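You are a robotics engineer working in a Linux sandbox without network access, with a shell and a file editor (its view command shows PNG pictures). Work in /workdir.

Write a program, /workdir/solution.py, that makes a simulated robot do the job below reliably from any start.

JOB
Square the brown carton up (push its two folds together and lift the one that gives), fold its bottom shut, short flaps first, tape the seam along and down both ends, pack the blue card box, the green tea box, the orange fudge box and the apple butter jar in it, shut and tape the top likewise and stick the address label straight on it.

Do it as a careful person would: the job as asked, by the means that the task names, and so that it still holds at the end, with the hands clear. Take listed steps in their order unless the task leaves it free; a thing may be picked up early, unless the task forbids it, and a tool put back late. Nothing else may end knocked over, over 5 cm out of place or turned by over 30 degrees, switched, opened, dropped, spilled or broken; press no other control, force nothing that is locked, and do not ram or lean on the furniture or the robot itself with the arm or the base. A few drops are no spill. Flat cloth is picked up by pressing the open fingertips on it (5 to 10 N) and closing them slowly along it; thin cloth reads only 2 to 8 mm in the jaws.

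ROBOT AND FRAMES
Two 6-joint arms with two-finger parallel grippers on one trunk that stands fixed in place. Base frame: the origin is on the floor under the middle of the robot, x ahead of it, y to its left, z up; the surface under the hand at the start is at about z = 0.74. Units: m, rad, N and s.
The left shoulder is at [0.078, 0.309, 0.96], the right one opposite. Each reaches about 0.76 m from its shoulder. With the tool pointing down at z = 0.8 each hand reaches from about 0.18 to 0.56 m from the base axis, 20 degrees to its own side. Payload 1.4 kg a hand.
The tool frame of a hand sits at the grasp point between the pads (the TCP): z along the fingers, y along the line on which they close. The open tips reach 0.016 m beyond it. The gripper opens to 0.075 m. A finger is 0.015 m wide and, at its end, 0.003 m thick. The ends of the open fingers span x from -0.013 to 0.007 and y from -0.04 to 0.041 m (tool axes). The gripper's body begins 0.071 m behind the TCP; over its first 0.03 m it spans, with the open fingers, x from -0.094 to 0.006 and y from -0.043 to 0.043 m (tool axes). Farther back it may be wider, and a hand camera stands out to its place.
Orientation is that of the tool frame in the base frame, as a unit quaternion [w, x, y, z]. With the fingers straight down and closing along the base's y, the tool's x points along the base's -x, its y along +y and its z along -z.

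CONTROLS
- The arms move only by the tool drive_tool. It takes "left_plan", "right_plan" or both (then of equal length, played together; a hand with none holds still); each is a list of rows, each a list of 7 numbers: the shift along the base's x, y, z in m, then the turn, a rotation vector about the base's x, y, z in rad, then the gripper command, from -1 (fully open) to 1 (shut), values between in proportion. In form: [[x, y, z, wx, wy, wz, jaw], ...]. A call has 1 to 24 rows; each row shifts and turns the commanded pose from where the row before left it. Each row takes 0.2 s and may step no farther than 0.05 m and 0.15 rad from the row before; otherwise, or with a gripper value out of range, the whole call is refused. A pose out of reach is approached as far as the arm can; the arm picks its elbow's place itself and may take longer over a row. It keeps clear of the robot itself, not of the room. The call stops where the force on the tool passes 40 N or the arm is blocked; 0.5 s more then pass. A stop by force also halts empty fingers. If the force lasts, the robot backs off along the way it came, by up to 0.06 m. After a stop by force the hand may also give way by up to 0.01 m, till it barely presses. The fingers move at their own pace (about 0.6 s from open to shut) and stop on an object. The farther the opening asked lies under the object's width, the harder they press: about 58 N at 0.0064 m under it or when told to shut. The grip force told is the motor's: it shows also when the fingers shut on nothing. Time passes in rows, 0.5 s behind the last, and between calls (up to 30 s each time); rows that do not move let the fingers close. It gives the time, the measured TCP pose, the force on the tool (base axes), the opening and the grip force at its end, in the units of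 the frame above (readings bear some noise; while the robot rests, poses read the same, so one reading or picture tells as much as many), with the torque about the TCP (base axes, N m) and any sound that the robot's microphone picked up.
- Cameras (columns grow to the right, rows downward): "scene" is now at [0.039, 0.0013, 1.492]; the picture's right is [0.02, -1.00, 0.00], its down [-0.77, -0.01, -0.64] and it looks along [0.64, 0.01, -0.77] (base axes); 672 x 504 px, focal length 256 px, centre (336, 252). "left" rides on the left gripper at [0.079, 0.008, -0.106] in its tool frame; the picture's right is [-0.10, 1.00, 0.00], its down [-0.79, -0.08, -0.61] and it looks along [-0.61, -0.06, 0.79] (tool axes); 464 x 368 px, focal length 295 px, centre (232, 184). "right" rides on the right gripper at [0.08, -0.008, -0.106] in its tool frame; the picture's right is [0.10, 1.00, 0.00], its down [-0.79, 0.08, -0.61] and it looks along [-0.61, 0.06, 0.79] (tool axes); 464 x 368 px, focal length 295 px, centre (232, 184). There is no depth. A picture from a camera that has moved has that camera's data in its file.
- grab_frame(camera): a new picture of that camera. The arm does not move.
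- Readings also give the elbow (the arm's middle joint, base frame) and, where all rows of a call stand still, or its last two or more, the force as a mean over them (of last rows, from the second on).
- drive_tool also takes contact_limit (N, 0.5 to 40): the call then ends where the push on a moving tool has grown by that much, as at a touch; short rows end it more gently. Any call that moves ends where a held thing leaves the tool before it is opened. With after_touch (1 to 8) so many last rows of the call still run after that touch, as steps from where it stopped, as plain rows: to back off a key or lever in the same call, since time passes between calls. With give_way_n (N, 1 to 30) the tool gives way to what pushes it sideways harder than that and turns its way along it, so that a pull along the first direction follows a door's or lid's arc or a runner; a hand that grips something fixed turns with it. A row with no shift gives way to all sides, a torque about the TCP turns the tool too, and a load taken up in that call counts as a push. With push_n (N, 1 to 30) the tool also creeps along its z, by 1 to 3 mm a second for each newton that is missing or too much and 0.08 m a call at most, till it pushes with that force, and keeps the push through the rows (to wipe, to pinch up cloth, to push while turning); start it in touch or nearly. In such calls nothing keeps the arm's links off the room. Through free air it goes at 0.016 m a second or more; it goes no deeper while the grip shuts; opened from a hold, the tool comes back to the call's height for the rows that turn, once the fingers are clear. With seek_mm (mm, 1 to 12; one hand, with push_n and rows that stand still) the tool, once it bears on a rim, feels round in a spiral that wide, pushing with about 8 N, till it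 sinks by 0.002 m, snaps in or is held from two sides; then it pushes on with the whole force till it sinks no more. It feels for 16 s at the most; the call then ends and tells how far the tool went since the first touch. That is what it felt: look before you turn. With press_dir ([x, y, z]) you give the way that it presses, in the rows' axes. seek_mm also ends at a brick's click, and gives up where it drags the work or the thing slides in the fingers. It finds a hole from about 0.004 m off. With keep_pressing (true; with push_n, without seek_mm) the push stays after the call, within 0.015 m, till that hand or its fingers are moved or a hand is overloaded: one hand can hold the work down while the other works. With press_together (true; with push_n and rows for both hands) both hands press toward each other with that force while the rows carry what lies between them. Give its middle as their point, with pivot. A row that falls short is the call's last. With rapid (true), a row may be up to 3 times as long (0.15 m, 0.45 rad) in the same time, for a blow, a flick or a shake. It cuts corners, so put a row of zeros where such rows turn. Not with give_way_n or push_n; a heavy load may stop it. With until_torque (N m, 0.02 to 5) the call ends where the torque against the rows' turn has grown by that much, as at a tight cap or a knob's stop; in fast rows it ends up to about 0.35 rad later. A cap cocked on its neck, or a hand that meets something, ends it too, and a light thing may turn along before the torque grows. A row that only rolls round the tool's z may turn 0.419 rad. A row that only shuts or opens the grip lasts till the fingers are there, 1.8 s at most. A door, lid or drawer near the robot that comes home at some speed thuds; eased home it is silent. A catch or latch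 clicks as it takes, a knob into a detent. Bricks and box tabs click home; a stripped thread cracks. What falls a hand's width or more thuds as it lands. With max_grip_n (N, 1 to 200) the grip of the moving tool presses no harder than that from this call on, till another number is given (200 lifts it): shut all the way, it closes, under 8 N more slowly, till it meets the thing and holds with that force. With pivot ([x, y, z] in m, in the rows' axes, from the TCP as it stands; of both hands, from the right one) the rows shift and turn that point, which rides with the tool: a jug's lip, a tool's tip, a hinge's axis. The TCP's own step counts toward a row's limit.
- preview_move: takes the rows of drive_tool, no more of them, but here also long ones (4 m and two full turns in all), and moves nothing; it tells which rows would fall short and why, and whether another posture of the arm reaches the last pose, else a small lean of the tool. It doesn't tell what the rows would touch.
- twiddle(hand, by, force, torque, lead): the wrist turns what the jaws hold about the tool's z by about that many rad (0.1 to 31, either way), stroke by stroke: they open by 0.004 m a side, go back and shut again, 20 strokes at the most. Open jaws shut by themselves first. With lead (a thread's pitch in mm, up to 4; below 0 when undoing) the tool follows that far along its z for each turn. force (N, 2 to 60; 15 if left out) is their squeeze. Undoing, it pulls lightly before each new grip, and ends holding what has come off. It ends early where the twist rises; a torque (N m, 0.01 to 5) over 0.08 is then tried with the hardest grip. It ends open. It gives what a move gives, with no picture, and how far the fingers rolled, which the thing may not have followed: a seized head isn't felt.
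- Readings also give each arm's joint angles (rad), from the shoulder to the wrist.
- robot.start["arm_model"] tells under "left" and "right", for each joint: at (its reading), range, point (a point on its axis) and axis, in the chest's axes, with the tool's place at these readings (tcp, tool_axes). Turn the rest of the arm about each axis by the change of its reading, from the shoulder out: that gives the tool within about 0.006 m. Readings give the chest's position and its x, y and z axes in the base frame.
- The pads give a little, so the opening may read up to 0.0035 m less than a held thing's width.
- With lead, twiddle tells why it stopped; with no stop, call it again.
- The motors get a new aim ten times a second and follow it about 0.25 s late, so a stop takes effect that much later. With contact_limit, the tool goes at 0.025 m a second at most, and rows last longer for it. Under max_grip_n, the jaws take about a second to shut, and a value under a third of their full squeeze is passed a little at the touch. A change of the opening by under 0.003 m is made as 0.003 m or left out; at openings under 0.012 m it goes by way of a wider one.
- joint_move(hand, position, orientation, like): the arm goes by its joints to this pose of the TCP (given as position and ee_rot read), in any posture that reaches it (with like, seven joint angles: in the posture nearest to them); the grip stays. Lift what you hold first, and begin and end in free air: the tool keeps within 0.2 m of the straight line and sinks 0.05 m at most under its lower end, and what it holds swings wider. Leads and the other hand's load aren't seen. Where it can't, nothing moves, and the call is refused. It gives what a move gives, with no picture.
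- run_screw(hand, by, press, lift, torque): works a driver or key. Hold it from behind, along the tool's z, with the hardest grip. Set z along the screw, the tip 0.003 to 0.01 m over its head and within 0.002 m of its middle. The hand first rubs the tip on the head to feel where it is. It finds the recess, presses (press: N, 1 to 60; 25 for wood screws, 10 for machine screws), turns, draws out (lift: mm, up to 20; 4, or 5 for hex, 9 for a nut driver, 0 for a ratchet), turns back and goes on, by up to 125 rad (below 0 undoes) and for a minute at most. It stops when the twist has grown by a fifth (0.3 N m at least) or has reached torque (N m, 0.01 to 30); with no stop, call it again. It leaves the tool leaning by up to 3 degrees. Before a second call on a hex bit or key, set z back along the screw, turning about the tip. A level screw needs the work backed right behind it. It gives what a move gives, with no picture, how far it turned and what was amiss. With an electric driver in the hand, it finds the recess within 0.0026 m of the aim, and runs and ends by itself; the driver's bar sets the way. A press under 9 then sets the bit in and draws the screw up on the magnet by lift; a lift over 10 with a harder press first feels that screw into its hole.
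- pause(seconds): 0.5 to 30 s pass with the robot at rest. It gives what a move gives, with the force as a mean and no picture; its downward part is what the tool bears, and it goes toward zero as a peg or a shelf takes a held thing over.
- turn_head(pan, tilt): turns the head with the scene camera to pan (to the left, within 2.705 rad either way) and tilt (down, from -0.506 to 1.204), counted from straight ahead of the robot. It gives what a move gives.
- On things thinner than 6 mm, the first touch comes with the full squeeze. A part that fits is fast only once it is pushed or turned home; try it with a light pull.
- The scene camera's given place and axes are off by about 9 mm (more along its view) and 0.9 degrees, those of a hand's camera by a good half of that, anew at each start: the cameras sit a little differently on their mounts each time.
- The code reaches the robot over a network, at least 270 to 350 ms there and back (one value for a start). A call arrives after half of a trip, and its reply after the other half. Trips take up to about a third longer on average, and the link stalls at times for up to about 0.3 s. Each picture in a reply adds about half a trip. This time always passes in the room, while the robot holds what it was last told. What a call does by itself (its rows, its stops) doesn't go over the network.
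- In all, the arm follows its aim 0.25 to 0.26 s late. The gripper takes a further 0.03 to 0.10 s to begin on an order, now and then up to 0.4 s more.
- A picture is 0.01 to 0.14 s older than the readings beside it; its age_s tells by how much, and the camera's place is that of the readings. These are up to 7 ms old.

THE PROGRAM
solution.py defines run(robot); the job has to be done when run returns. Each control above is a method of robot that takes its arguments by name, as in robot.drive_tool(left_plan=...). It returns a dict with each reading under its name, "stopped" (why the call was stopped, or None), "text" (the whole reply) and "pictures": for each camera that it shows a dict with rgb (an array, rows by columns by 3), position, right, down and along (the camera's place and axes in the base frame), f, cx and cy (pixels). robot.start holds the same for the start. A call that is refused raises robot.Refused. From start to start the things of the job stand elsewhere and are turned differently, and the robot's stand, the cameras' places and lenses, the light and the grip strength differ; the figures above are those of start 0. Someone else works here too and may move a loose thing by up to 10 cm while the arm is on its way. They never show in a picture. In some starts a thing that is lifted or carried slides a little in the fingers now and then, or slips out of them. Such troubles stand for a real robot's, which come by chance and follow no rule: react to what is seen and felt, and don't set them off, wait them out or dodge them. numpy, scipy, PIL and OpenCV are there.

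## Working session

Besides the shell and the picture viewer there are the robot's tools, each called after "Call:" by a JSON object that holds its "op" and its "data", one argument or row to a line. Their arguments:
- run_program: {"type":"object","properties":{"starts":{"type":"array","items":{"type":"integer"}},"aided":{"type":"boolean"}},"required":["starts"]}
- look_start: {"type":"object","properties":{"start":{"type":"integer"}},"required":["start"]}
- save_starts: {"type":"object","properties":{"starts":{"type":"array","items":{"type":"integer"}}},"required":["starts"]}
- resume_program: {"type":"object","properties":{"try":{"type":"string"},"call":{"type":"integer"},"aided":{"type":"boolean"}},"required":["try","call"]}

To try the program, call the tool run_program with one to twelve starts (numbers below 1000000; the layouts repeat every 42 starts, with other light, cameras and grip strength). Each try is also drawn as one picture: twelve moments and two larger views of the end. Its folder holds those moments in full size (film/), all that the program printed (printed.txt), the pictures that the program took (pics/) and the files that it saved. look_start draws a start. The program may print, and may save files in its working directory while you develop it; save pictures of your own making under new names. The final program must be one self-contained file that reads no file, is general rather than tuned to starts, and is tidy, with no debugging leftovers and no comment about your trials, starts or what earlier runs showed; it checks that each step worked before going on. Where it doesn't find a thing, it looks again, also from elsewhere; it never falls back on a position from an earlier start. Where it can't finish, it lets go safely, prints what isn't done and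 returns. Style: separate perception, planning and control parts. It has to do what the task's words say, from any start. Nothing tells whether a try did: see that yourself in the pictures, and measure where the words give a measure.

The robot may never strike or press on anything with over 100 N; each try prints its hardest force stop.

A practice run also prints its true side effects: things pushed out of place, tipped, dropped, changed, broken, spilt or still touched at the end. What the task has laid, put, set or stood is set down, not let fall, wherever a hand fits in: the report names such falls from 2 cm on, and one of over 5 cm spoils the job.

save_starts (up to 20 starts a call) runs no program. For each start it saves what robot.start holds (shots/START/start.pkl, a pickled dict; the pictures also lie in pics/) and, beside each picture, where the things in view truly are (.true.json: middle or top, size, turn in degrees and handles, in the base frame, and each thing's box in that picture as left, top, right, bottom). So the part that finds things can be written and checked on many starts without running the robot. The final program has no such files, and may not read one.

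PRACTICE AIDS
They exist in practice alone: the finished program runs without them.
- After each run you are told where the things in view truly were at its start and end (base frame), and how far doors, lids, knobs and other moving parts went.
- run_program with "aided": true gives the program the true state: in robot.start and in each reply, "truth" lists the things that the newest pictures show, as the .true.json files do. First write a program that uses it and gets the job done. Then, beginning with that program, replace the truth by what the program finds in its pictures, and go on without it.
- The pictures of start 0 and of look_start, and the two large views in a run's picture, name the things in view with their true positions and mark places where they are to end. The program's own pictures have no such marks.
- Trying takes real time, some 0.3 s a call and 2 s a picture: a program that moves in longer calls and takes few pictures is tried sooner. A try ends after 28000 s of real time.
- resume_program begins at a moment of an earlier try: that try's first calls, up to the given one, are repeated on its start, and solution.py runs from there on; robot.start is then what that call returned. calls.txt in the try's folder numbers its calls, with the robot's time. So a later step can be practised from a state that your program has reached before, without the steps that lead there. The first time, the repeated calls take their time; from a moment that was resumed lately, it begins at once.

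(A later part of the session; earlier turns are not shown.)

```bash
cd /workdir && cat src/60_scripts.py
```

```text
# ======================================================================================
# Planning: the moves of each step
# ======================================================================================

UNKNOWN_ROOM = Room([BASE.box((0.1, -1, 0), (1.2, 1, 0.83)), BASE.box((0.56, -0.6, 0), (1.2, 0.1, 1.02))], [])


def posture(arm, joints):
    return Path(arm, *arm.chain(joints)[:2], spot=NIL)


def showing_postures(arm, view, room):
    """Postures in which the shut fingers' tip is seen, clear of the arm, against a plain ground."""
    random = np.random.default_rng(0)
    tips = random.uniform((0.24, -0.2, 0.86), (0.52, 0.42, 1.0), (12000, 3)) * (1, arm.side, 1) + (0, -0.1, 0)
    turns = Rotation.random(len(tips), random).as_matrix()
    joints, margin = arm.solve(tips - turns @ TIP, turns)
    fine = (margin > 0.15) & (turns[:, 2, 2] < 0) & view.plain()[view.pixels(tips)]
    joints, rays = joints[fine], (view.origin - tips[fine]) / length(view.origin - tips[fine])[:, None]
    centres, radii = arm.balls(joints)
    apart = length(np.cross(centres - tips[fine, None], rays[:, None])) - radii
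    return joints[(apart[:, FINGER_BALLS:].min(1) > 0.022) & (room.clearance(arm, joints) > 0.04)]


def plan_retreat(here, room):
    """A short, straight way into the open that comes no nearer to anything."""
    back, up, near, distance = choices((0, 0.5, 1), (0.2, 1), (0, 0.5), (0.06, 0.11, 0.16))
    ways = vectors(-near, 0, up) - back[..., None] * here.turns[0][:, 2]
    path = here.shifted(ways * (distance * np.linspace(0, 1, 6) / length(ways))[..., None])
    joints, margin = path.joints()
    clear = room.solid().clearance(here.arm, joints, here.gaps[0], here.held)
    costs = (0.04 * distance[:, 0] + 2 * (clear[:, 0] - clear.min(1)) + np.maximum(0.05 - clear[:, -1], 0)
             + 0.002 * np.abs(back - up + near)[:, 0] + np.maximum(0.03 - margin[:, 1:].min(1), 0))
    return path[costs.argmin(), -1:]


def tilted(lean, left=0.0, roll=0.0):
    """Tool axes: straight down, rolled, then tilted to point to the left and away from the robot."""
    return Ry(-lean) @ Rx(left) @ Rz(roll) @ DOWN


def downward(force):
    return vectors(0, 0, -np.asarray(force))


def plan_peek(point, room):
    """The right hand's camera looks steeply down at a point, past the fingers."""
    camera, sight = V(0.08, -0.008, -0.106), V(-0.385, 0.04, 0.922)
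    turns = tilted(*choices((-20, 0, 20, 40), (-20, 0, 20), range(-90, 91, 45)))
    return choose(12 * (1 + (turns @ sight)[..., 2]), (room, Path(RIGHT, point, turns, OPEN, spot=camera + 0.34 * sight)))


def plan_drag(flat, target, room, arms=ARMS):
    """Slide the flat carton under a fingertip of each hand or, less exactly, under both of one hand."""
    frames = flat.toward(target, V(0, 0, 0, 0.25, 0.5, 0.75, 1, 1, 1))
    points = frames.place(flat.frame.local(flat.points())[:, None])
    space = room.space(points).min(0)
    if space.min() < min(space[0], space[-1], 0.01) - 0.002:
        raise Setback('there is no room to slide the carton')
    above = V(0.052, 0.008, 0, 0, 0, 0, 0, 0.008, 0.052)
    heights, pressing = 0.008 + above + (above > 0) * Carton.WIDE * sind(flat.shear - 2), above == 0
    both = len(arms) - 1
    lean, over, roll, x, inward = choices((0, 15, 28), (0, 20 * both), V(-45, 0, 45) * both, (-0.07, -0.01, 0.05), (-0.02, 0.04))
    plan = Plan(moved=[points])
    for arm in arms:
        path = Path(arm, vectors(x, (0.15 * both - inward) * arm.side - 0.08, heights), tilted(lean, -arm.side * over, roll),
                    0 if both else OPEN, downward((7 if both else 13) * pressing)).within(frames)
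        plan += choose((lean / 25) ** 2 + (over / 25) ** 2 + (roll / 100) ** 2 + 3 * abs(x) + 5 * abs(inward),
                       (room.beside(*plan), path))
    return plan


NUDGE = 0.008                           # how far the left fingertip pushes the carton as it finds the ledge


def plan_squaring(flat, room, most=137):
    """The left fingertip pins the ledge of the lower flap; the right one pushes the far fold up."""
    lead = -Carton.WALL / 2 - Carton.FLAP
    lean, left, y = choices((30, 26, 22, 18), (-20, -30, -40, -48), (-0.02, 0.005, 0.025))
    turn = Rx(left) @ tilted(lean, 0, -90)

    def pin(ahead, heights, pushes=NIL):
        return room, Path(LEFT, vectors(lead + np.array(ahead), y, heights), turn, 0, pushes).within(flat.frame)
    plan = choose(((30 - lean) / 5) ** 1.5 + ((left + 20) / 40) ** 2 + 15 * (y + 0.02),      # upright, the hand is in the flaps' way
                  pin(-0.015, V(0.06, 0.006, 0), downward([0, 0, 12])),
                  pin([-0.015, NUDGE + 0.004], 0.006),
                  pin([NUDGE + 0.004], 0.003, downward(12)),
                  pin([0.012, -0.005, -0.008, -0.02], V(0.007, 0.03, 0.12, 0.19)))

    lean, roll = choices((0, -8, 8, 16), (0, -25, 25))
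    shared = room.beside(plan.paths[2])

    def fold(shear, clear=0.0, force=0.0):
        over = ramp(shear, 100, 130)
        y = -0.11 - 0.16 * cosd(shear) - 0.0035 * sind(shear) + over * 0.015 * cosd(shear) - 0.002 * (1 - over)
        z = 0.0035 + 0.16 * sind(shear) - 0.0035 * cosd(shear) - over * 0.015 * sind(shear) - 0.012 * (1 - over)
        points = vectors(lead + 0.02 + 0.06 * over, y - clear, np.maximum(z, 0) + np.maximum(clear - 0.015, 0) * 3)
        return shared, Path(RIGHT, points, tilted(lean, 22, roll), 0, vectors(0, force, 0)).within(flat.frame)
    start = flat.shear if flat.shear > 12 else 0.0
    arc = np.r_[start + V(2, 5, 8, 12, 16), np.arange(start + 22, most, 8), most]
    plan += choose((lean / 10) ** 2 + (roll / 25) ** 2,
                   fold(start, V(0.035, 0.015, 0.011, -0.004), V(0, 0, 0, 6 if start == 0 else 0)),
                   fold(arc, 0, np.interp(arc, (0, 20, 60), (6, 5, 1.5))),
                   fold(np.r_[np.linspace(most, 75, 7), 75], V(0, 0, 0, 0, 0, 0, 0, 0.025)))
    shapes = np.vstack([replace(flat, shear=shear).points() for shear in (2, 60, 100, most)])
    return plan + sweep(room, shapes + flat.frame.along(NUDGE, 0, 0))


def plan_raising(tube, target, room, first=28):
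    """The left hand hooks the upper lead flap of the lying carton, pinches it and stands the carton on its tail."""
    tail = Carton.WALL / 2 + (0.002 if tube.tail_shut else Carton.FLAP)
    long, high = tail + Carton.WALL / 2 + Carton.FLAP, Carton.WIDE + Carton.CARD
    askew, last, along = choices((0, 25, 38, 50), (88, 81), (0, 0.04))
    hinge = vectors(Carton.FLAP - long, along, high - Carton.CARD / 2)
    turn = Rz(-askew) @ tilted(90, 0, -90)

    def tipped(angles, shares, lift=0.0):
        """Frames on the edge on which the carton stands."""
        frames = tube.toward(target, shares)
        return frames.child(vectors(tail * (1 - shares) - high / 2 * shares, 0, lift), Ry(angles))

    def slack(angles):
        """The lift that keeps the tail off the table even if it lags."""
        lagging = np.clip(heading(V(high, long, 0)), angles - 16, angles)
        return 0.008 + long * (sind(lagging) - sind(angles)) + high * (cosd(lagging) - cosd(angles))

    def phase(angles, shares, lift=0.0, over=0.0, back=0.0, gap=OPEN):
        """The hand tips from its first to its last pitch; beyond that the flap bends."""
        edge = tipped(angles, shares, lift).place(hinge) + tipped(np.minimum(angles, last), shares).along(-Carton.FLAP, 0, 0)
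        points = vectors(0.012, 0, over) - np.asarray(back)[..., None] * turn[..., 2]
        return room, Path(LEFT, points, turn, gap, spot=NIL).within(Frame(edge, tipped(np.clip(angles, first, last), shares).axes))
    parts = np.linspace(0, 1, 7)
    gaps = np.interp(parts, (0, 0.5, 1), (OPEN, 0.022, 0.014))      # narrow before the carton topples by itself
    rising, shares = first + (last - first) * parts, sind(90 * parts)
    plan = choose((askew / 55) ** 2 + (88 - last) / 7 + 12 * along,
                  phase(0, 0, over=V(0.02, 0.025), back=V(0.06, 0)),
                  phase(first * parts, 0, over=gaps / 2 - 0.0015, gap=gaps),
                  phase(first, 0, over=0.002, gap=0),
                  phase(rising, shares, slack(rising), gap=0),
                  phase(last + (90 - last) * parts, 1, slack(last) * (1 - parts) - 0.006 * parts, gap=0),
                  phase(90, 1, over=0.012, back=V(0, 0.045)))
    body = tube.frame.child(V(tail, 0, 0)).local(tube.points())
    return plan + sweep(room, tipped(np.r_[first / 2, first + (90 - first) * parts], np.r_[0, shares]).place(body[:, None]))


def plan_ends(frames, room, rise=0.05):
    """Clamp the carton's end walls between the edges of the outer pads and take it through frames."""
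    plan = Plan()
    first, last = (Frame(frames.origin[i], frames.axes[i]) for i in (0, -1))
    for arm in ARMS:
        inward, lean = choices((35, 28, 42), range(-10, 61, 10))

        def phase(frame, out, up=0.0, force=0.0):
            return room, Path(arm, vectors(0, arm.side * (Carton.LONG / 2 + 0.0018 + out), up),
                              tilted(lean, -arm.side * inward), OPEN, vectors(0, -arm.side * force, 0.13 * force),
                              (0, arm.side * OPEN / 2, 0.014)).within(frame)
        plan += choose((inward - 35) ** 2 / 100 + (lean / 70) ** 2,
                       phase(first, V(0.03, 0.015, 0, 0), V(rise, 0, 0, 0), V(0, 0, 0, 5)),
                       phase(frames, 0, 0, 5),
                       phase(last, V(0, 0.015, 0.03), V(0, 0, rise)))
        room = room.beside(plan.paths[1])
    return plan


def plan_tumble(carton, tube, room):
    """Lift the carton by its upper near corners, so that it swings over, and lay it on its far wall."""
    angles = np.arange(0, 91, 7.5)
    shares = ramp(angles, 5, 45)
    half = (Carton.WIDE + Carton.CARD) / 2
    lift = np.interp(angles, (0, 15, 40, 50, 85, 90), (0, 0.01, 0.01, -0.003, -0.003, 0))
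    pivots = carton.toward(tube, shares).child(
        vectors(half * (1 - shares) - (Carton.WALL / 2 + Carton.FLAP) * shares, 0, lift))
    tipped = pivots.child(NIL, Ry(angles))
    grips = Frame(tipped.at(0.022 - 2 * half, 0, carton.rim.origin[2] - TABLE_Z - 0.02), pivots.axes)
    body = carton.frame.child(V(half, 0, 0)).local(carton.points())
    return plan_ends(grips, room) + sweep(room, tipped.place(body[:, None]))


def plan_shift(carton, target, room):
    """Slide the shut carton along the table."""
    frames = carton.toward(target, np.linspace(0, 1, 5))
    return (plan_ends(frames.child(V(0, 0, carton.rim.origin[2] - TABLE_Z - 0.025)), room)
            + sweep(room, frames.place(carton.frame.local(carton.points())[:, None])))


def flap_keys(outward, rest, angles, lever, along, clear=0.005, force=1.0):
    """Points, in the rim's frame, and pushes of a fingertip behind the flap that rests on the given side."""
    short = outward[1] != 0
    hinge = outward * (Carton.LONG if short else Carton.WIDE) / 2 - short * 0.004 * UP
    angles, lever, along, clear, force = (np.asarray(value, float)[..., None]
                                          for value in (angles, lever, along, clear, force))
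    blade, back = cosd(angles) * UP - sind(angles) * outward, cosd(angles) * outward + sind(angles) * UP
    moment = (0.12 + 0.1 * np.radians(angles)) * (1 if short else 1.7) * ramp(angles - rest, -3, 12)
    push = force * moment / lever * (0.15 * ramp(angles, 90, 60) * blade - back)    # lest the tip slide to the hinge
    return hinge + along * np.abs(np.cross(outward, UP)) + lever * blade + clear * back, push


NEAR, FAR, TO_LEFT, TO_RIGHT = V(-1, 0, 0), V(1, 0, 0), V(0, 1, 0), V(0, -1, 0)


def steadied(carton):
    return replace(carton, shear=90, right=38)


def plan_steadying(carton, target, room):
    """The right hand pinches its short flap, slides the carton to its place and folds the flap part way.

    That keeps the carton square; pushed on its flaps alone, it would fold flat again.
    """
    lean, along = choices((15, 5, 25), (0, -0.02, 0.02))
    frames = carton.toward(target, np.linspace(0, 1, 4)).child(carton.frame.local(carton.rim.origin))

    def phase(rim, angle, gap, rise=0.0):
        flap = rim.child(V(0, -Carton.LONG / 2, -0.004), Rx(-angle))
        return Path(RIGHT, vectors(along, 0, Carton.FLAP - 0.011 + rise), tilted(lean), gap, spot=NIL).within(flap)
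    boxes = replace(target, near=0, far=0).boxes()
    placed = room.touching(*boxes[:5], boxes[6])
    return (choose(((lean - 15) / 20) ** 2,
                   (room.touching(*carton.boxes()), phase(carton.rim, carton.right, 0.06, V(0.045, 0))),
                   (room, phase(frames, carton.right, 0)),
                   (placed, phase(target.rim, V(12, 24, 36, 48, steadied(target).right), 0)),
                   (placed, phase(target.rim, V(33, 29), 0.03, V(0, 0.045))))
            + sweep(room, frames.place(carton.rim.local(carton.points())[:, None])))


HOLD_GAP = 0.056


def plan_short_flaps(carton, room, *beside):
    """The left hand, astride the far flap, folds its short flap and holds it; the right bends its one well over."""
    rim, boxes = carton.rim, replace(carton, near=0, far=0).boxes()
    room = room.touching(*boxes[:4], boxes[4])
    askew, last = choices((0, -7, 7), (70, 64))

    def left(angle, clear=0.004, force=1.0, outside=0.012, extra=NIL):
        lever = np.interp(angle, (0, 90), (0.062, 0.047))
        points, pushes = flap_keys(TO_LEFT, carton.left, angle, lever, Carton.WIDE / 2 + outside - HOLD_GAP, clear, force)
        turn = Rz(askew) @ tilted(0, -60 - (last - 60) * ramp(angle, 0, 90), -90)
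        return room.beside(*beside), Path(LEFT, points, turn, HOLD_GAP, pushes + extra, (0.003, -HOLD_GAP / 2, 0.016)).within(rim)
    angles = np.linspace(-6, 90, 11)
    plan = choose((askew / 7) ** 2 + (70 - last) / 4, left(V(-6, -6), V(0.045, 0.015)), left(angles),
                  left(V(102), force=0, outside=0.005, extra=downward(15)))

    lean, inward, upright, roll = choices((15, 30, 45), (45, 32, 20), (8, 18), (90, 70, 50))
    shared = room.touching(boxes[6]).beside(plan.paths[2])

    def right(angle, clear=0.005, force=1.0, shift=NIL):
        share = np.interp(angle, (0, 90, 140), (0, 0.6, 1))
        lever = np.interp(angle, (100, 150), (0.055, 0.062))
        points, pushes = flap_keys(TO_RIGHT, 24, angle, lever, share * (upright - 8) / 500, clear, force)
        turn = tilted(lean + (upright - lean) * share, inward + (10 - inward) * ramp(angle, 30, 140), roll)
        return shared, Path(RIGHT, points + shift, turn, 0, pushes).within(rim)
    return plan + choose((lean / 60) ** 2 + ((45 - inward) / 25) ** 2 + ((90 - roll) / 50) ** 2,
                         right(V(10, 10), V(0.025, 0.012), 0, shift=np.outer((0.04, 0), UP)),
                         right(angles[2:]),
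                         right(np.arange(100, 157, 8)),
                         right(V(145, 125, 100, 80, 70), V(0.005, 0.005, 0.005, 0.005, 0.03), 0))


def plan_long_flaps(carton, room, *beside):
    """The right hand folds the near flap and stays astride its edge; the left folds the far one and holds both."""
    rim, boxes = carton.rim, replace(carton, far=0).boxes()
    angles = np.r_[-6, np.arange(0, 91, 10)]
    left_by, = choices((0, 10, -10, -20))
    shared = room.touching(*boxes[:4], boxes[6]).beside(*beside)

    def right(angle, clear=0.003, force=1.0, extra=NIL, shift=NIL):
        lever = np.interp(angle, (30, 90), (0.063, 0.05))
        points, pushes = flap_keys(NEAR, carton.near, angle, lever, np.interp(angle, (35, 90), (0.03, 0.0)), clear, force)
        return shared, Path(RIGHT, points + shift, Rz(left_by) @ tilted(45, 0, 90), OPEN, pushes + extra,
                            (0, -OPEN / 2, 0.016)).within(rim)
    plan = choose((left_by / 12) ** 2,
                  right(V(-6, -6), V(0.035, 0.015), shift=np.outer((0.04, 0), UP)),
                  right(angles),
                  right(V(90), 0.002, 0, downward(14)),
                  right(V(90, 90), V(0.01, 0.05), 0, shift=np.outer((0.005, 0.03), NEAR)))

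    askew, left_by = choices((0, -15, 15, -30), (-48, -40, -56))
    shared = room.touching(*boxes[:4]).beside(plan.paths[2])

    def left(angle, clear=0.003, force=1.0, extra=NIL):
        points, pushes = flap_keys(FAR, carton.far, angle, 0.057, 0.06, clear, force)
        return shared, Path(LEFT, points, Rz(askew) @ tilted(0, left_by, -90), HOLD_GAP,
                            pushes + extra, (0, HOLD_GAP / 2, 0.016)).within(rim)
    plan += choose((askew / 20) ** 2 + ((left_by + 48) / 12) ** 2,
                   left(V(-6), 0.01), left(angles), left(V(90), 0.002, 0, downward(17)))
    hold = plan.paths[-1]
    plan.paths[-1] = replace(hold, points=hold.tcp() + hold.turns @ TIP, spot=TIP)
    return plan


def plan_holding(carton, room):
    """The left hand presses down the long flaps, which have sprung back."""
    askew, left_by = choices((0, -15, 15, -30), (-48, -40, -56))
    path = Path(LEFT, vectors(-0.002, 0.06, V(0.085, 0.05, 0.002)), Rz(askew) @ tilted(0, left_by, -90), HOLD_GAP,
                downward([0, 0, 17])).within(carton.rim)
    return choose((askew / 20) ** 2 + ((left_by + 48) / 12) ** 2, (room.touching(*carton.boxes()[:4]), path))


GUN_GRASP = Frame(V(-0.197, 0.0325, Gun.MIDDLE - 0.004), tilted(8, 0, 180))
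GUN_GAP = 0.062


def in_hand(thing, grasp):
    """Points of a thing in the frame of the tool that has it by the given grasp."""
    return grasp.local(thing.frame.local(thing.points(0.06)))


def grasping(arm, frame, grasp, gap, *rises):
    """The tool at a grasp of the thing with the given frame, raised by each of the heights."""
    return Path(arm, grasp.origin, grasp.axes, gap, spot=NIL).within(frame).shifted(np.outer(rises, UP))


def plan_gun_lift(gun, room):
    """Take the gun by its handle, as it is held for taping."""
    grasp = Frame(GUN_GRASP.origin[None, None], GUN_GRASP.axes)
    held = in_hand(gun, GUN_GRASP)
    return choose([0], (room.touching(*gun.boxes()[1:]), grasping(RIGHT, gun.frame, grasp, GUN_GAP, 0.09, 0)),
                  (room, replace(grasping(RIGHT, gun.frame, grasp, 0, 0.02, 0.1), held=held)))


def plan_gun_slide(gun, target, room):
    """Slide the gun along the table by its handle."""
    roll, lean = choices((0, 180), (10, 22, 35))
    grasp = Frame(GUN_GRASP.origin + vectors(-0.03 * (roll == 0), 0, 0), tilted(lean, 0, roll))
    frames = gun.toward(target, np.linspace(0, 1, 5))
    return (choose((lean / 30) ** 2, (room.touching(*gun.boxes()[1:]), grasping(RIGHT, gun.frame, grasp, GUN_GAP, 0.09, 0)),
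                   (room, grasping(RIGHT, frames, grasp, 0, 0.002)),
                   (room, grasping(RIGHT, target.frame, grasp, GUN_GAP, 0, 0.09)))
            + sweep(room, frames.place(gun.frame.local(gun.points())[:, None])))


def plan_gun_pull(gun, room):
    """Reach over the handle of a gun that is too far off and draw it nearer."""
    lean, askew = choices((20, 30, 40, 50), (0, -15, 15))
    handle = gun.handle().at(0.03, 0, 0)
    side = -np.sign(gun.frame.local(RIGHT.root)[1])
    turn = Rz(heading(handle - RIGHT.root) + askew) @ tilted(lean)
    across = side * (0.012 + sind(lean) / cosd(lean) * V(-0.01, 0.024, 0.024, 0.024, -0.01)
                     + V(0.014, 0.014, -0.05, -0.038, -0.038))
    path = Path(RIGHT, handle + gun.frame.along(0, across, V(0.045, -0.008, -0.008, -0.008, 0.045)), turn)
    return choose((lean / 30) ** 2 + (askew / 20) ** 2, (room.touching(*gun.boxes()), path[:, :2]), (room, path[:, 2:]))


def plan_taping(carton, grasp, room):
    """Roll the tape up the right wall, along the seam and down the left wall, where it is cut."""
    rim, top = carton.rim, replace(carton, near=90, right=90, far=90, left=90).boxes()[:8]
    wall = Carton.LONG / 2 + 0.015
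    upright = np.array([(0, 0, -1), (0, -1, 0), (-1, 0, 0)], float)
    held = in_hand(Gun(0, 0, 0), grasp)
    room = room.touching(*top)
    lowest, = choices((45, 48, 55))

    def phase(*keys):
        y, z, share, sideways, down = np.array(keys, float).T
        turn = Rx((lowest - 92) * share + 2) @ upright @ grasp.axes
        return room, Path(RIGHT, vectors(0, y, z), turn, 0, vectors(0, sideways, -down),
                          grasp.local(Gun.MIDDLE * UP), held).within(rim)
    plan = choose((lowest - 45) / 2,
                  phase((-wall - 0.035, 0.03, 0, 0, 0), (-wall - 0.03, -0.05, 0, 0, 0), (-wall - 0.008, -0.053, 0, 0, 0)),
                  phase(*[(-wall, -0.053, 0, 1.5, 0)] * 2),
                  phase((-wall, -0.053, 0, 4.5, 0), (-wall, -0.011, 0, 4.5, 0)),
                  phase((-wall - 0.004, -0.008, 0, 0, 0), (-wall - 0.004, 0.012, 0, 0, 0), (-0.118, 0.02, 0, 0, 0),
                        (-0.105, 0.02, 0, 0, 0)),
                  phase((-0.105, 0.014, 0, 0, 6), (-0.03, 0.014, 0.05, 0, 6)),
                  phase((0.08, 0.014, 0.8, 0, 6), (0.098, 0.014, 0.8, 0, 6), (0.098, 0.014, 0.8, 0, 1.5)),
                  phase((0.1, 0.018, 0.8, 0, 0), (0.122, 0.018, 0.85, 0, 0), (wall + 0.006, 0.005, 0.9, 0, 0),
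                        (wall + 0.006, -0.008, 1, 0, 0)),
                  phase((wall, -0.008, 1, -4.5, 0), (wall, -0.05, 1, -4.5, 0), (wall, -0.05, 0.65, -4.5, 0)),
                  phase((wall + 0.015, -0.04, 0.8, 0, 0), (wall + 0.015, 0.05, 0.6, 0, 0), (-0.12, 0.06, 0, 0, 0)))

    toward, tilt, roll, y = choices((45, 30, 60, 75), (45, 60), range(0, 360, 45), (0.05, 0.02))
    press = Path(LEFT, vectors(0.06, y, V(0.035, 0.008, 0.002)), Rz(toward) @ tilted(-tilt, 0, roll), 0,
                 downward([0, 0, 20])).within(rim)
    gun = plan.paths[4][-1:] + plan.paths[5][:1] + plan.paths[7][1:2]
    return plan + choose(10 * (0.05 - y) + (tilt - 45) / 50, (room.beside(gun.divided([4, 3]), plan.paths[8]), press))


def good_grasp(good, spin, lean, left=0.0, deepest=0.022):
    depth = min(good.size[2] - 0.004, deepest) - 0.03 * np.abs(sind(left)) * (good.size[2] < 0.03)
    turn = Rz(spin) @ tilted(lean, left)
    return Frame(vectors(0, 0, good.size[2] - depth) - turn @ TIP, turn)


def with_held(plan, good):
    """The plan of taking a good and carrying it, with the good in the hand on its middle paths."""
    take = plan.paths[0]
    held = Frame(take.tcp()[-1], take.turns[-1]).local(good.points(0.03))
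    plan.paths[1:-1] = [replace(path, held=held) for path in plan.paths[1:-1]]
    return plan


def plan_move(arm, good, target, room):
    """Take a good across its width and set it down elsewhere. Jaws that come askew turn it square."""
    leans = (0, 15, 30, 45, -15, -30, -45)
    spin, lean, askew, left = (choices(range(0, 360, 30), leans, [0], [0]) if good.round
                               else choices((0, 180), leans, (0, -18, 18), (0, -8, 8)))
    meeting, grasp = good_grasp(good, spin + askew, lean, left), good_grasp(good, spin, lean, left)
    gap = min(OPEN, good.size[1] + 0.024)
    plan = choose((lean / 30) ** 2 + (askew / 12) ** 2 + (left / 6) ** 2,
                  (room, grasping(arm, good.frame, meeting, gap, 0.07, 0)),
                  (room, grasping(arm, good.frame, meeting, 0, 0.07)),
                  (room, grasping(arm, target.frame, grasp, 0, 0.07, 0)),
                  (room, grasping(arm, target.frame, grasp, gap, 0, 0.07)))
    return with_held(plan, good) + sweep(room, target.points())


# The goods go into two stacks, which leave room for the right short flap to be bent inward.
# For each: how far beyond the seam its middle is, how much the hand leans, and what it lies on.
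STOWAGE = {'blue card box': (0.04, 20, None), 'green tea box': (-0.032, 0, None),
           'orange fudge box': (-0.032, 0, 'green tea box'), 'apple butter jar': (0.042, 16, 'blue card box')}
PACKING_DEPTH = 0.014


def plan_stowing(good, carton, room):
    """The right hand, which fits the carton only lengthwise, enters at the middle and goes over to a wall."""
    across, lean, under = STOWAGE[good.name]
    floor = 0.008 + sum(below.size[2] for below in GOODS if below.name == under) + good.size[1] / 2 * sind(lean)
    over = Carton.WALL + Carton.FLAP + 0.025 - floor
    grasp = good_grasp(good, np.zeros((1, 1)), 0, deepest=PACKING_DEPTH)

    def phase(gap, shares, rises):
        leans = lean * np.interp(rises, (0.07, over), (1, 0.4))
        frames = carton.frame.child(vectors(across * shares, 0.01, floor + rises), Ry(-leans) @ Rz(-90))
        return room, grasping(RIGHT, frames, grasp, gap, 0)
    return choose([0], phase(0, V(0.3, 0.4, 1, 1), V(over, 0.07, 0.03, 0)),
                  phase(good.size[1] + 0.01, V(1, 1, 0.4, 0.3) - V(0, 0.01, 0, 0) * lean, V(0, 0.025, 0.07, over)))


def plan_packing(good, carton, room):
    """Take a good from the table and stow it."""
    spin, = choices(range(0, 360, 30) if good.round else (0, 180))
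    grasp, outside = good_grasp(good, spin, 0, deepest=PACKING_DEPTH), room.holding(*carton.boxes())
    plan = choose(0 * spin, (outside, grasping(RIGHT, good.frame, grasp, min(OPEN, good.size[1] + 0.024), 0.07, 0)),
                  (outside, grasping(RIGHT, good.frame, grasp, 0, 0.07)))
    return with_held(plan + plan_stowing(good, carton, room), good)


def plan_labelling(feeder, carton, room):
    """The left hand draws the label off and lays it beside the seam; the right holds it while the left lets go."""
    rim, top = carton.rim.child(V(0, 0, Carton.CARD / 2)), carton.boxes()
    askew, roll, half, lean = choices((0, 15, -15, 30, -30, 45), (-90, 90), (-1, 1), (78, 68, 58))
    hold = vectors(-LABEL[0] / 2 + 0.016, 0.018 * sind(askew) * 2, 0)

    def at_feeder(gap, back, up):
        turn = Rz(-askew) @ tilted(lean, 0, roll)
        points = hold + vectors(-np.array(back) * cosd(askew), np.array(back) * sind(askew), up)
        return room.holding(*top).touching(feeder.boxes()[0]), Path(LEFT, points, turn, gap).within(feeder.label())

    def at_carton(gap, back, up):
        label = rim.child(vectors(0.032 * half, 0.008, 0), Rz(-90))
        points = hold + vectors(-np.array(back) * cosd(askew), np.array(back) * sind(askew), up)
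        return (room.holding(feeder.boxes()[0]).touching(*top),
                Path(LEFT, points, Rz(-askew) @ tilted(68, 0, roll), gap).within(label))
    plan = choose((askew / 15) ** 2 + (roll > 0) / 2 + ((78 - lean) / 10) ** 2,
                  at_feeder(0.026, (0.05, 0.036, 0), (0.03, 0, 0)),
                  at_feeder(0, (0.01, 0.03, 0.05, 0.05), (0.003, 0.013, 0.043, 0.11)),
                  at_carton(0, (-0.014, -0.014, -0.008, -0.003, 0), (0.11, 0.068, 0.04, 0.02, 0.007)),
                  at_carton(0.009, (0, 0.03, 0.06), (0.011, 0.014, 0.06)))
    laid = plan.paths[2][-1:]
    spot = rim.at(np.sign(rim.local(laid.points[0])[0]) * 0.032, -0.025, 0)
    return plan + plan_dabs([spot], room.holding(feeder.boxes()[0]).touching(*top).beside(laid))


def plan_dabs(spots, room):
    """The right hand's shut fingers press on one spot after another; rubbing would drag the carton along."""
    lean, left, roll = choices((15, 30, 40, -30), (0, 15), (0, 45, 90, -45, -90))
    points = np.concatenate([spot + np.outer((0.018, 0.002, 0, 0, 0.002, 0.018), UP) for spot in spots])
    points[[0, -1], 2] += 0.025
    path = Path(RIGHT, points, tilted(lean, left, roll), 0, downward(np.tile((0, 0, 7, 8, 0, 0), len(spots))))
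    return choose((lean / 60) ** 2, (room, path))


def plan_smoothing(label, carton, room):
    """Press the label down all over, from its middle outward."""
    along, across = np.repeat((-0.015, -0.045, 0.015, 0.045), 2), 0.022 * V(1, -1, -1, 1, 1, -1, -1, 1)
    return plan_dabs(label.frame.at(across, along, Carton.WALL + Carton.CARD), room.touching(*carton.boxes()))
```

```bash
cd /workdir && cat src/70_control.py && cat dv.py | head -60
```

```text
# ======================================================================================
# Control
# ======================================================================================

class Driver:
    """Moves the arms along paths. A push is made by aiming beyond the place with the soft joints."""

    def __init__(self, robot):
        self.robot = robot
        self.reading = dict(robot.start)
        self.heard = set()
        self.aim, self.key, self.bias, self.give = {}, {}, {}, {}
        self.load = dict.fromkeys(ARMS)         # weight and its centre in the tool frame
        for arm in ARMS:
            self.restart(arm, self.gap(arm))

    def joints(self, arm):
        return np.array(self.reading[f'{arm.name}_joint angles'])[[0, 1, 3, 4, 5, 6]]

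    def pose(self, arm):
        return Frame(*arm.chain(self.joints(arm))[:2])

    def read_pose(self, arm):
        """The pose as the robot reckons it, in which its rows count."""
        w, x, y, z = self.reading[f'{arm.name}_ee_rot']
        return Frame(V(*self.reading[f'{arm.name}_position']), Rotation.from_quat([x, y, z, w]).as_matrix())

    def gap(self, arm):
        return self.reading[f'{arm.name}_finger_gap']

    def is_parked(self, arm):
        return np.abs(self.joints(arm) - Arm.PARKED).max() < 0.15

    def where(self, arm, spot=TIP):
        return self.pose(arm).place(spot)

    def here(self, arm):
        """The hand's measured pose as a path of one key."""
        key, pose = self.key[arm], self.pose(arm)
        return replace(key, points=pose.place(key.spot), turns=pose.axes, pushes=NIL)

    def error(self, arm):
        """From where the hand's spot is to where it should be."""
        key = self.key[arm]
        return key.points[0] - self.where(arm, key.spot)

    def restart(self, arm, gap, held=None):
        pose = self.pose(arm)
        self.aim[arm] = self.read_pose(arm)
        self.key[arm] = Path(arm, pose.place(TIP), pose.axes, gap, held=held)
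        self.bias[arm] = self.give[arm] = NIL

    def call(self, name, **arguments):
        try:
            reply = getattr(self.robot, name)(**arguments)
        except self.robot.Refused as refusal:
            raise Setback(f'{name} was refused: {refusal}') from None
        self.reading.update(reply)
        self.heard.update((reply.get('heard') or '').split(', '))
        return reply

    def pause(self, seconds):
        self.call('pause', seconds=seconds)

    def command(self, paths, **options):
        """Send the keys of the paths, which are close together, as rows."""
        courses = {}
        for path in paths:
            arm = path.arm
            joints = replace(path, pushes=path.pushes + self.bias[arm]).aims()[0]
            if self.load[arm]:
                weight, centre = self.load[arm]
                joints = joints + weight * arm.jacobian(path.joints()[0], centre)[..., 2] / Arm.STIFFNESS
            tcp, turns = arm.ideal(joints.clip(Arm.LOW + (0.02, 0.02, 0.4, 0.02, 0.1, 0.02), Arm.HIGH - 0.02))[:2]
            courses[arm] = (Path(arm, self.aim[arm].origin, self.aim[arm].axes, path.gaps[0], spot=NIL)
                            + Path(arm, tcp, turns, path.gaps, spot=NIL))
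        counts = np.max([course.steps(0.048) for course in courses.values()], 0)
        courses = {arm: course[:1] + course.divided(counts) for arm, course in courses.items()}
        for first in range(0, counts.sum(), 24):
            plans = {}
            for arm, course in courses.items():
                part = course[first:first + 25]
                plans[f'{arm.name}_plan'] = np.c_[np.diff(part.points, axis=0),
                                                  turn_between(part.turns[:-1], part.turns[1:]),
                                                  np.clip(1 - 2 * part.gaps[1:] / OPEN, -1, 1)].tolist()
            reply = self.call('drive_tool', **plans, **options)
            for arm, course in courses.items():
                last = min(first + 24, len(course) - 1)
                self.aim[arm] = Frame(course.points[last], course.turns[last])
            if reply['stopped'] or 'out of reach' in reply['text']:
                for arm in ARMS if reply['stopped'] else courses:
                    self.restart(arm, self.key[arm].gaps[0], self.key[arm].held)
                raise Setback(reply['stopped'] or 'an arm fell short')
        for path in paths:
            self.key[path.arm] = path[-1:].shifted(-self.give[path.arm])

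    def follow(self, *paths, step=0.02, every=200, steer=(), press=(), guard=None, until=None):
        """Go along the paths together, looking at the readings after every so many rows.

        Arms in steer are brought back to their paths. Arms in press are steered across their push
        and go along it as far as it takes to keep it up. A lag over guard is a setback, and the
        sound named in until ends the move.
        """
        courses = [self.key[path.arm] + path for path in paths]
        if any(course[1:].joints()[1].min() < -0.02 for course in courses):
            raise Setback('the move is out of reach')
        counts = np.max([course.steps(step) for course in courses], 0)
        courses = [course.divided(counts) for course in courses]
        for first in range(0, counts.sum(), every):
            for course in courses:
                self.swing_bias(course.arm, course.pushes[first])
            self.command([course[first:first + every].shifted(self.give[course.arm]) for course in courses])
            for path in paths:
                if guard and length(self.error(path.arm)) > guard:
                    raise Setback(f'the {path.arm.name} hand met something')
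                if path.arm in steer or path.arm in press:
                    self.correct(path.arm, path.arm in press)
            if until in self.heard:
                break

    def bear(self, path, guard=0.025):
        """Push a stiff crease along a path, and wait where it lags. The other hand takes up the push."""
        arm, holder = path.arm, other(path.arm)
        course = self.key[arm] + path
        course = course.divided(course.steps(0.012))
        self.felt(holder)
        held = self.key[holder].shifted(-self.error(holder) * (1, 1, 0))
        for key in (course[i:i + 1] for i in range(len(course))):
            self.swing_bias(arm, key.pushes[0])
            for _ in range(4):
                back = 0.8 * (key.pushes + self.bias[arm]) * (1, 1, 0)
                self.command([key, replace(held, pushes=held.pushes - back)])
                self.key[holder], lag = held, length(self.error(arm))
                self.correct(arm)
                self.correct(holder, pressing=True)
                self.give[holder] = NIL
                if lag < 0.009:
                    break
            if lag > guard:
                raise Setback(f'the {arm.name} hand met something')

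    def swing_bias(self, arm, push):
        """What a push has lacked turns along with it."""
        before = self.key[arm].pushes[0]
        if min(length(before), length(push)) > 1 and before @ push > 0:
            self.bias[arm] = turn_of(np.cross(before, push) / length(before) / length(push)) @ self.bias[arm]

    def correct(self, arm, pressing=False):
        key, error = self.key[arm], self.error(arm)
        directions = np.eye(3)
        self.give[arm] = NIL
        if pressing and length(key.pushes[0]) > 1:
            normal, *across = np.linalg.svd(key.pushes)[2]
            directions = np.array(across)
            self.bias[arm] = self.bias[arm] - normal * (self.bias[arm] @ normal)
            self.give[arm] = -normal * np.clip(error @ normal, -0.025, 0.025)
        jacobian = arm.jacobian(self.joints(arm), key.spot) @ directions.T
        softness = jacobian.T @ (jacobian / Arm.STIFFNESS[:, None])
        bias = self.bias[arm] + 0.6 * np.linalg.solve(softness, directions @ error) @ directions
        self.bias[arm] = bias * min(1, (4 if pressing else 7) / max(length(bias), 1e-9))

    def felt(self, arm):
        """How far off its path a pressing hand has met the surface; it goes on from there."""
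        give, self.give[arm] = self.give[arm], NIL
        self.key[arm] = self.key[arm].shifted(give)
        return give

    def settle(self, *arms, within=0.0015, tries=5):
        """Work off what friction leaves between free hands and their places."""
        for _ in range(tries):
            off = [arm for arm in arms if length(self.error(arm)) > within]
            if not off:
                break
            for arm in off:
                self.correct(arm)
            self.command([self.key[arm] for arm in off])

    def relax(self, *arms):
        """Stop pushing and stay where the hands are."""
        for arm in arms:
            self.bias[arm] = self.give[arm] = NIL
            self.key[arm] = replace(self.here(arm), pushes=self.key[arm].pushes)
        self.follow(*[self.here(arm) for arm in arms])

    def unload(self, arm):
        self.load[arm], self.key[arm] = None, replace(self.key[arm], held=None)

    def grip(self, arm, gap, force=200):
        """Move the fingers alone and tell the opening that they come to."""
        self.key[arm] = replace(self.key[arm], gaps=gap)
        jaw = float(np.clip(1 - 2 * gap / OPEN, -1, 1))
        self.call('drive_tool', **{f'{arm.name}_plan': [[0] * 6 + [jaw]]}, max_grip_n=force)
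        return self.gap(arm)

    def travel(self, path, room):
        """Go through free air to the first key of a path."""
        arm, goal = path.arm, replace(path[:1], pushes=NIL)
        room = room.solid().beside(self.here(other(arm)))
        gap = max(goal.gaps[0], self.gap(arm)) if goal.held is None else self.gap(arm)
        postures = [self.joints(arm), *room.route(arm, self.joints(arm), goal.joints()[0][0], gap, goal.held)]
        stride = 0.11 if goal.held is None else 0.07
        joints = np.concatenate([[*np.linspace(a, b, int(np.abs(b - a).max() / stride) + 2)[1:], b]
                                 for a, b in zip(postures, postures[1:])])
        tcp, turns = arm.chain(joints)[:2]
        clear = np.r_[room.clearance(arm, joints[:-1], gap) > 0.025, True]
        gaps = np.where(clear.cumsum() > 0, goal.gaps[0], self.key[arm].gaps[0])    # the jaws wait till they are clear
        self.bias[arm] = self.give[arm] = NIL
        self.command([replace(goal, points=tcp + turns @ goal.spot, turns=turns, gaps=gaps)])
        pose, aim = self.read_pose(arm), self.aim[arm]
        off, skew = pose.origin - aim.origin, turn_between(aim.axes, pose.axes)
        if goal.held is None and length(off) < 0.04:
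            share = 0.9 if length(off) > 0.008 or length(skew) > 0.06 else 0.3
            self.aim[arm] = Frame(aim.origin + share * off, turn_of(share * skew) @ aim.axes)


import pickle,glob,cv2,numpy as np
def logs(run,start='*'):
    for d in sorted(glob.glob(f'/workdir/runs/{run}_start{start}'),key=lambda d:int(d.split('start')[1])):
        try: L=pickle.load(open(d+'/log.pkl','rb'))
        except FileNotFoundError: continue
        for e in L: e['pic']['rgb']=cv2.imdecode(e['pic']['rgb'],1); e['T']={t['name']:t for t in e.get('truth') or []}
        yield int(d.split('start')[1]),L
def mont(ims,c,name='a'):
    ims=list(ims)
    while len(ims)%c: ims.append(ims[0]*0)
    cv2.imwrite(f'/workdir/v/{name}.png',np.vstack([np.hstack(ims[i:i+c]) for i in range(0,len(ims),c)])[...,::-1])
def pose(e,a):
    from core import Frame,V,Rotation
    w,x,y,z=e[a.name+'_ee_rot']; return Frame(V(*e[a.name+'_position']),Rotation.from_quat([x,y,z,w]).as_matrix())
def joints(e,a): return np.array(e[a.name+'_joint angles'])[[0,1,3,4,5,6]]
np.set_printoptions(precision=1,suppress=True,linewidth=200)
def view_of(e):
    """the view and state that the program had at a logged picture"""
    import core as c
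    c.ROBOT=None; S=c.loads(e['state']); cam=c.Camera.of(e['pic']); C=c.Calibration(); C.unknowns=S['unknowns']
    for a,x in zip(c.ARMS,S['errors']): a.errors=x
    if e['camera']=='scene':
        v=c.View(C.camera(cam),e['pic']['rgb']); v.hidden|=v.mask([c.PLATFORM.corners()],2)
        for a in c.ARMS: v.hide(*a.balls(joints(e,a),e[a.name+'_finger_gap']))
    else:
        a=c.LEFT if e['camera']=='left' else c.RIGHT; read=pose(e,a); true=c.Frame(*a.chain(joints(e,a))[:2])
        v=c.View(c.replace(cam,origin=true.place(read.local(cam.origin)),axes=true.axes@read.axes.T@cam.axes),e['pic']['rgb'])
        x,r=a.balls(joints(e,a),e[a.name+'_finger_gap']); v.hide(x[:len(c.HAND)-5],r[:len(c.HAND)-5]-.004)
    return v,S['scene']
def overlay(v,rgb,things,z=2,dim=True):
    im=cv2.resize(rgb,None,fx=z,fy=z,interpolation=cv2.INTER_CUBIC)
    if dim: m=cv2.resize(np.uint8(v.hidden),None,fx=z,fy=z)>0; im[m]=im[m]//2+np.uint8([0,0,60])
    for t,col in things:
        for h in (t.hulls() if t else []): cv2.polylines(im,[cv2.convexHull(np.int32((v.project(h)+.5)*z*16-8))],True,col,1,cv2.LINE_AA,4)
    return im
def check(run,step):
    """the job as it stood at a checkpoint"""
    import core as c
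    c.ROBOT=None; c.DevJob=type('DevJob',(c.Job,),{}); c.DevEye=type('DevEye',(c.Eye,),{})
    C=pickle.load(open(sorted(glob.glob('/workdir/runs/%s*'%run))[-1]+'/checks.pkl','rb')); k,=[k for k in C if k.startswith(step)]
    job,err=c.loads(C[k][1])
    for a,x in zip(c.ARMS,err): a.errors=x
    return job
```

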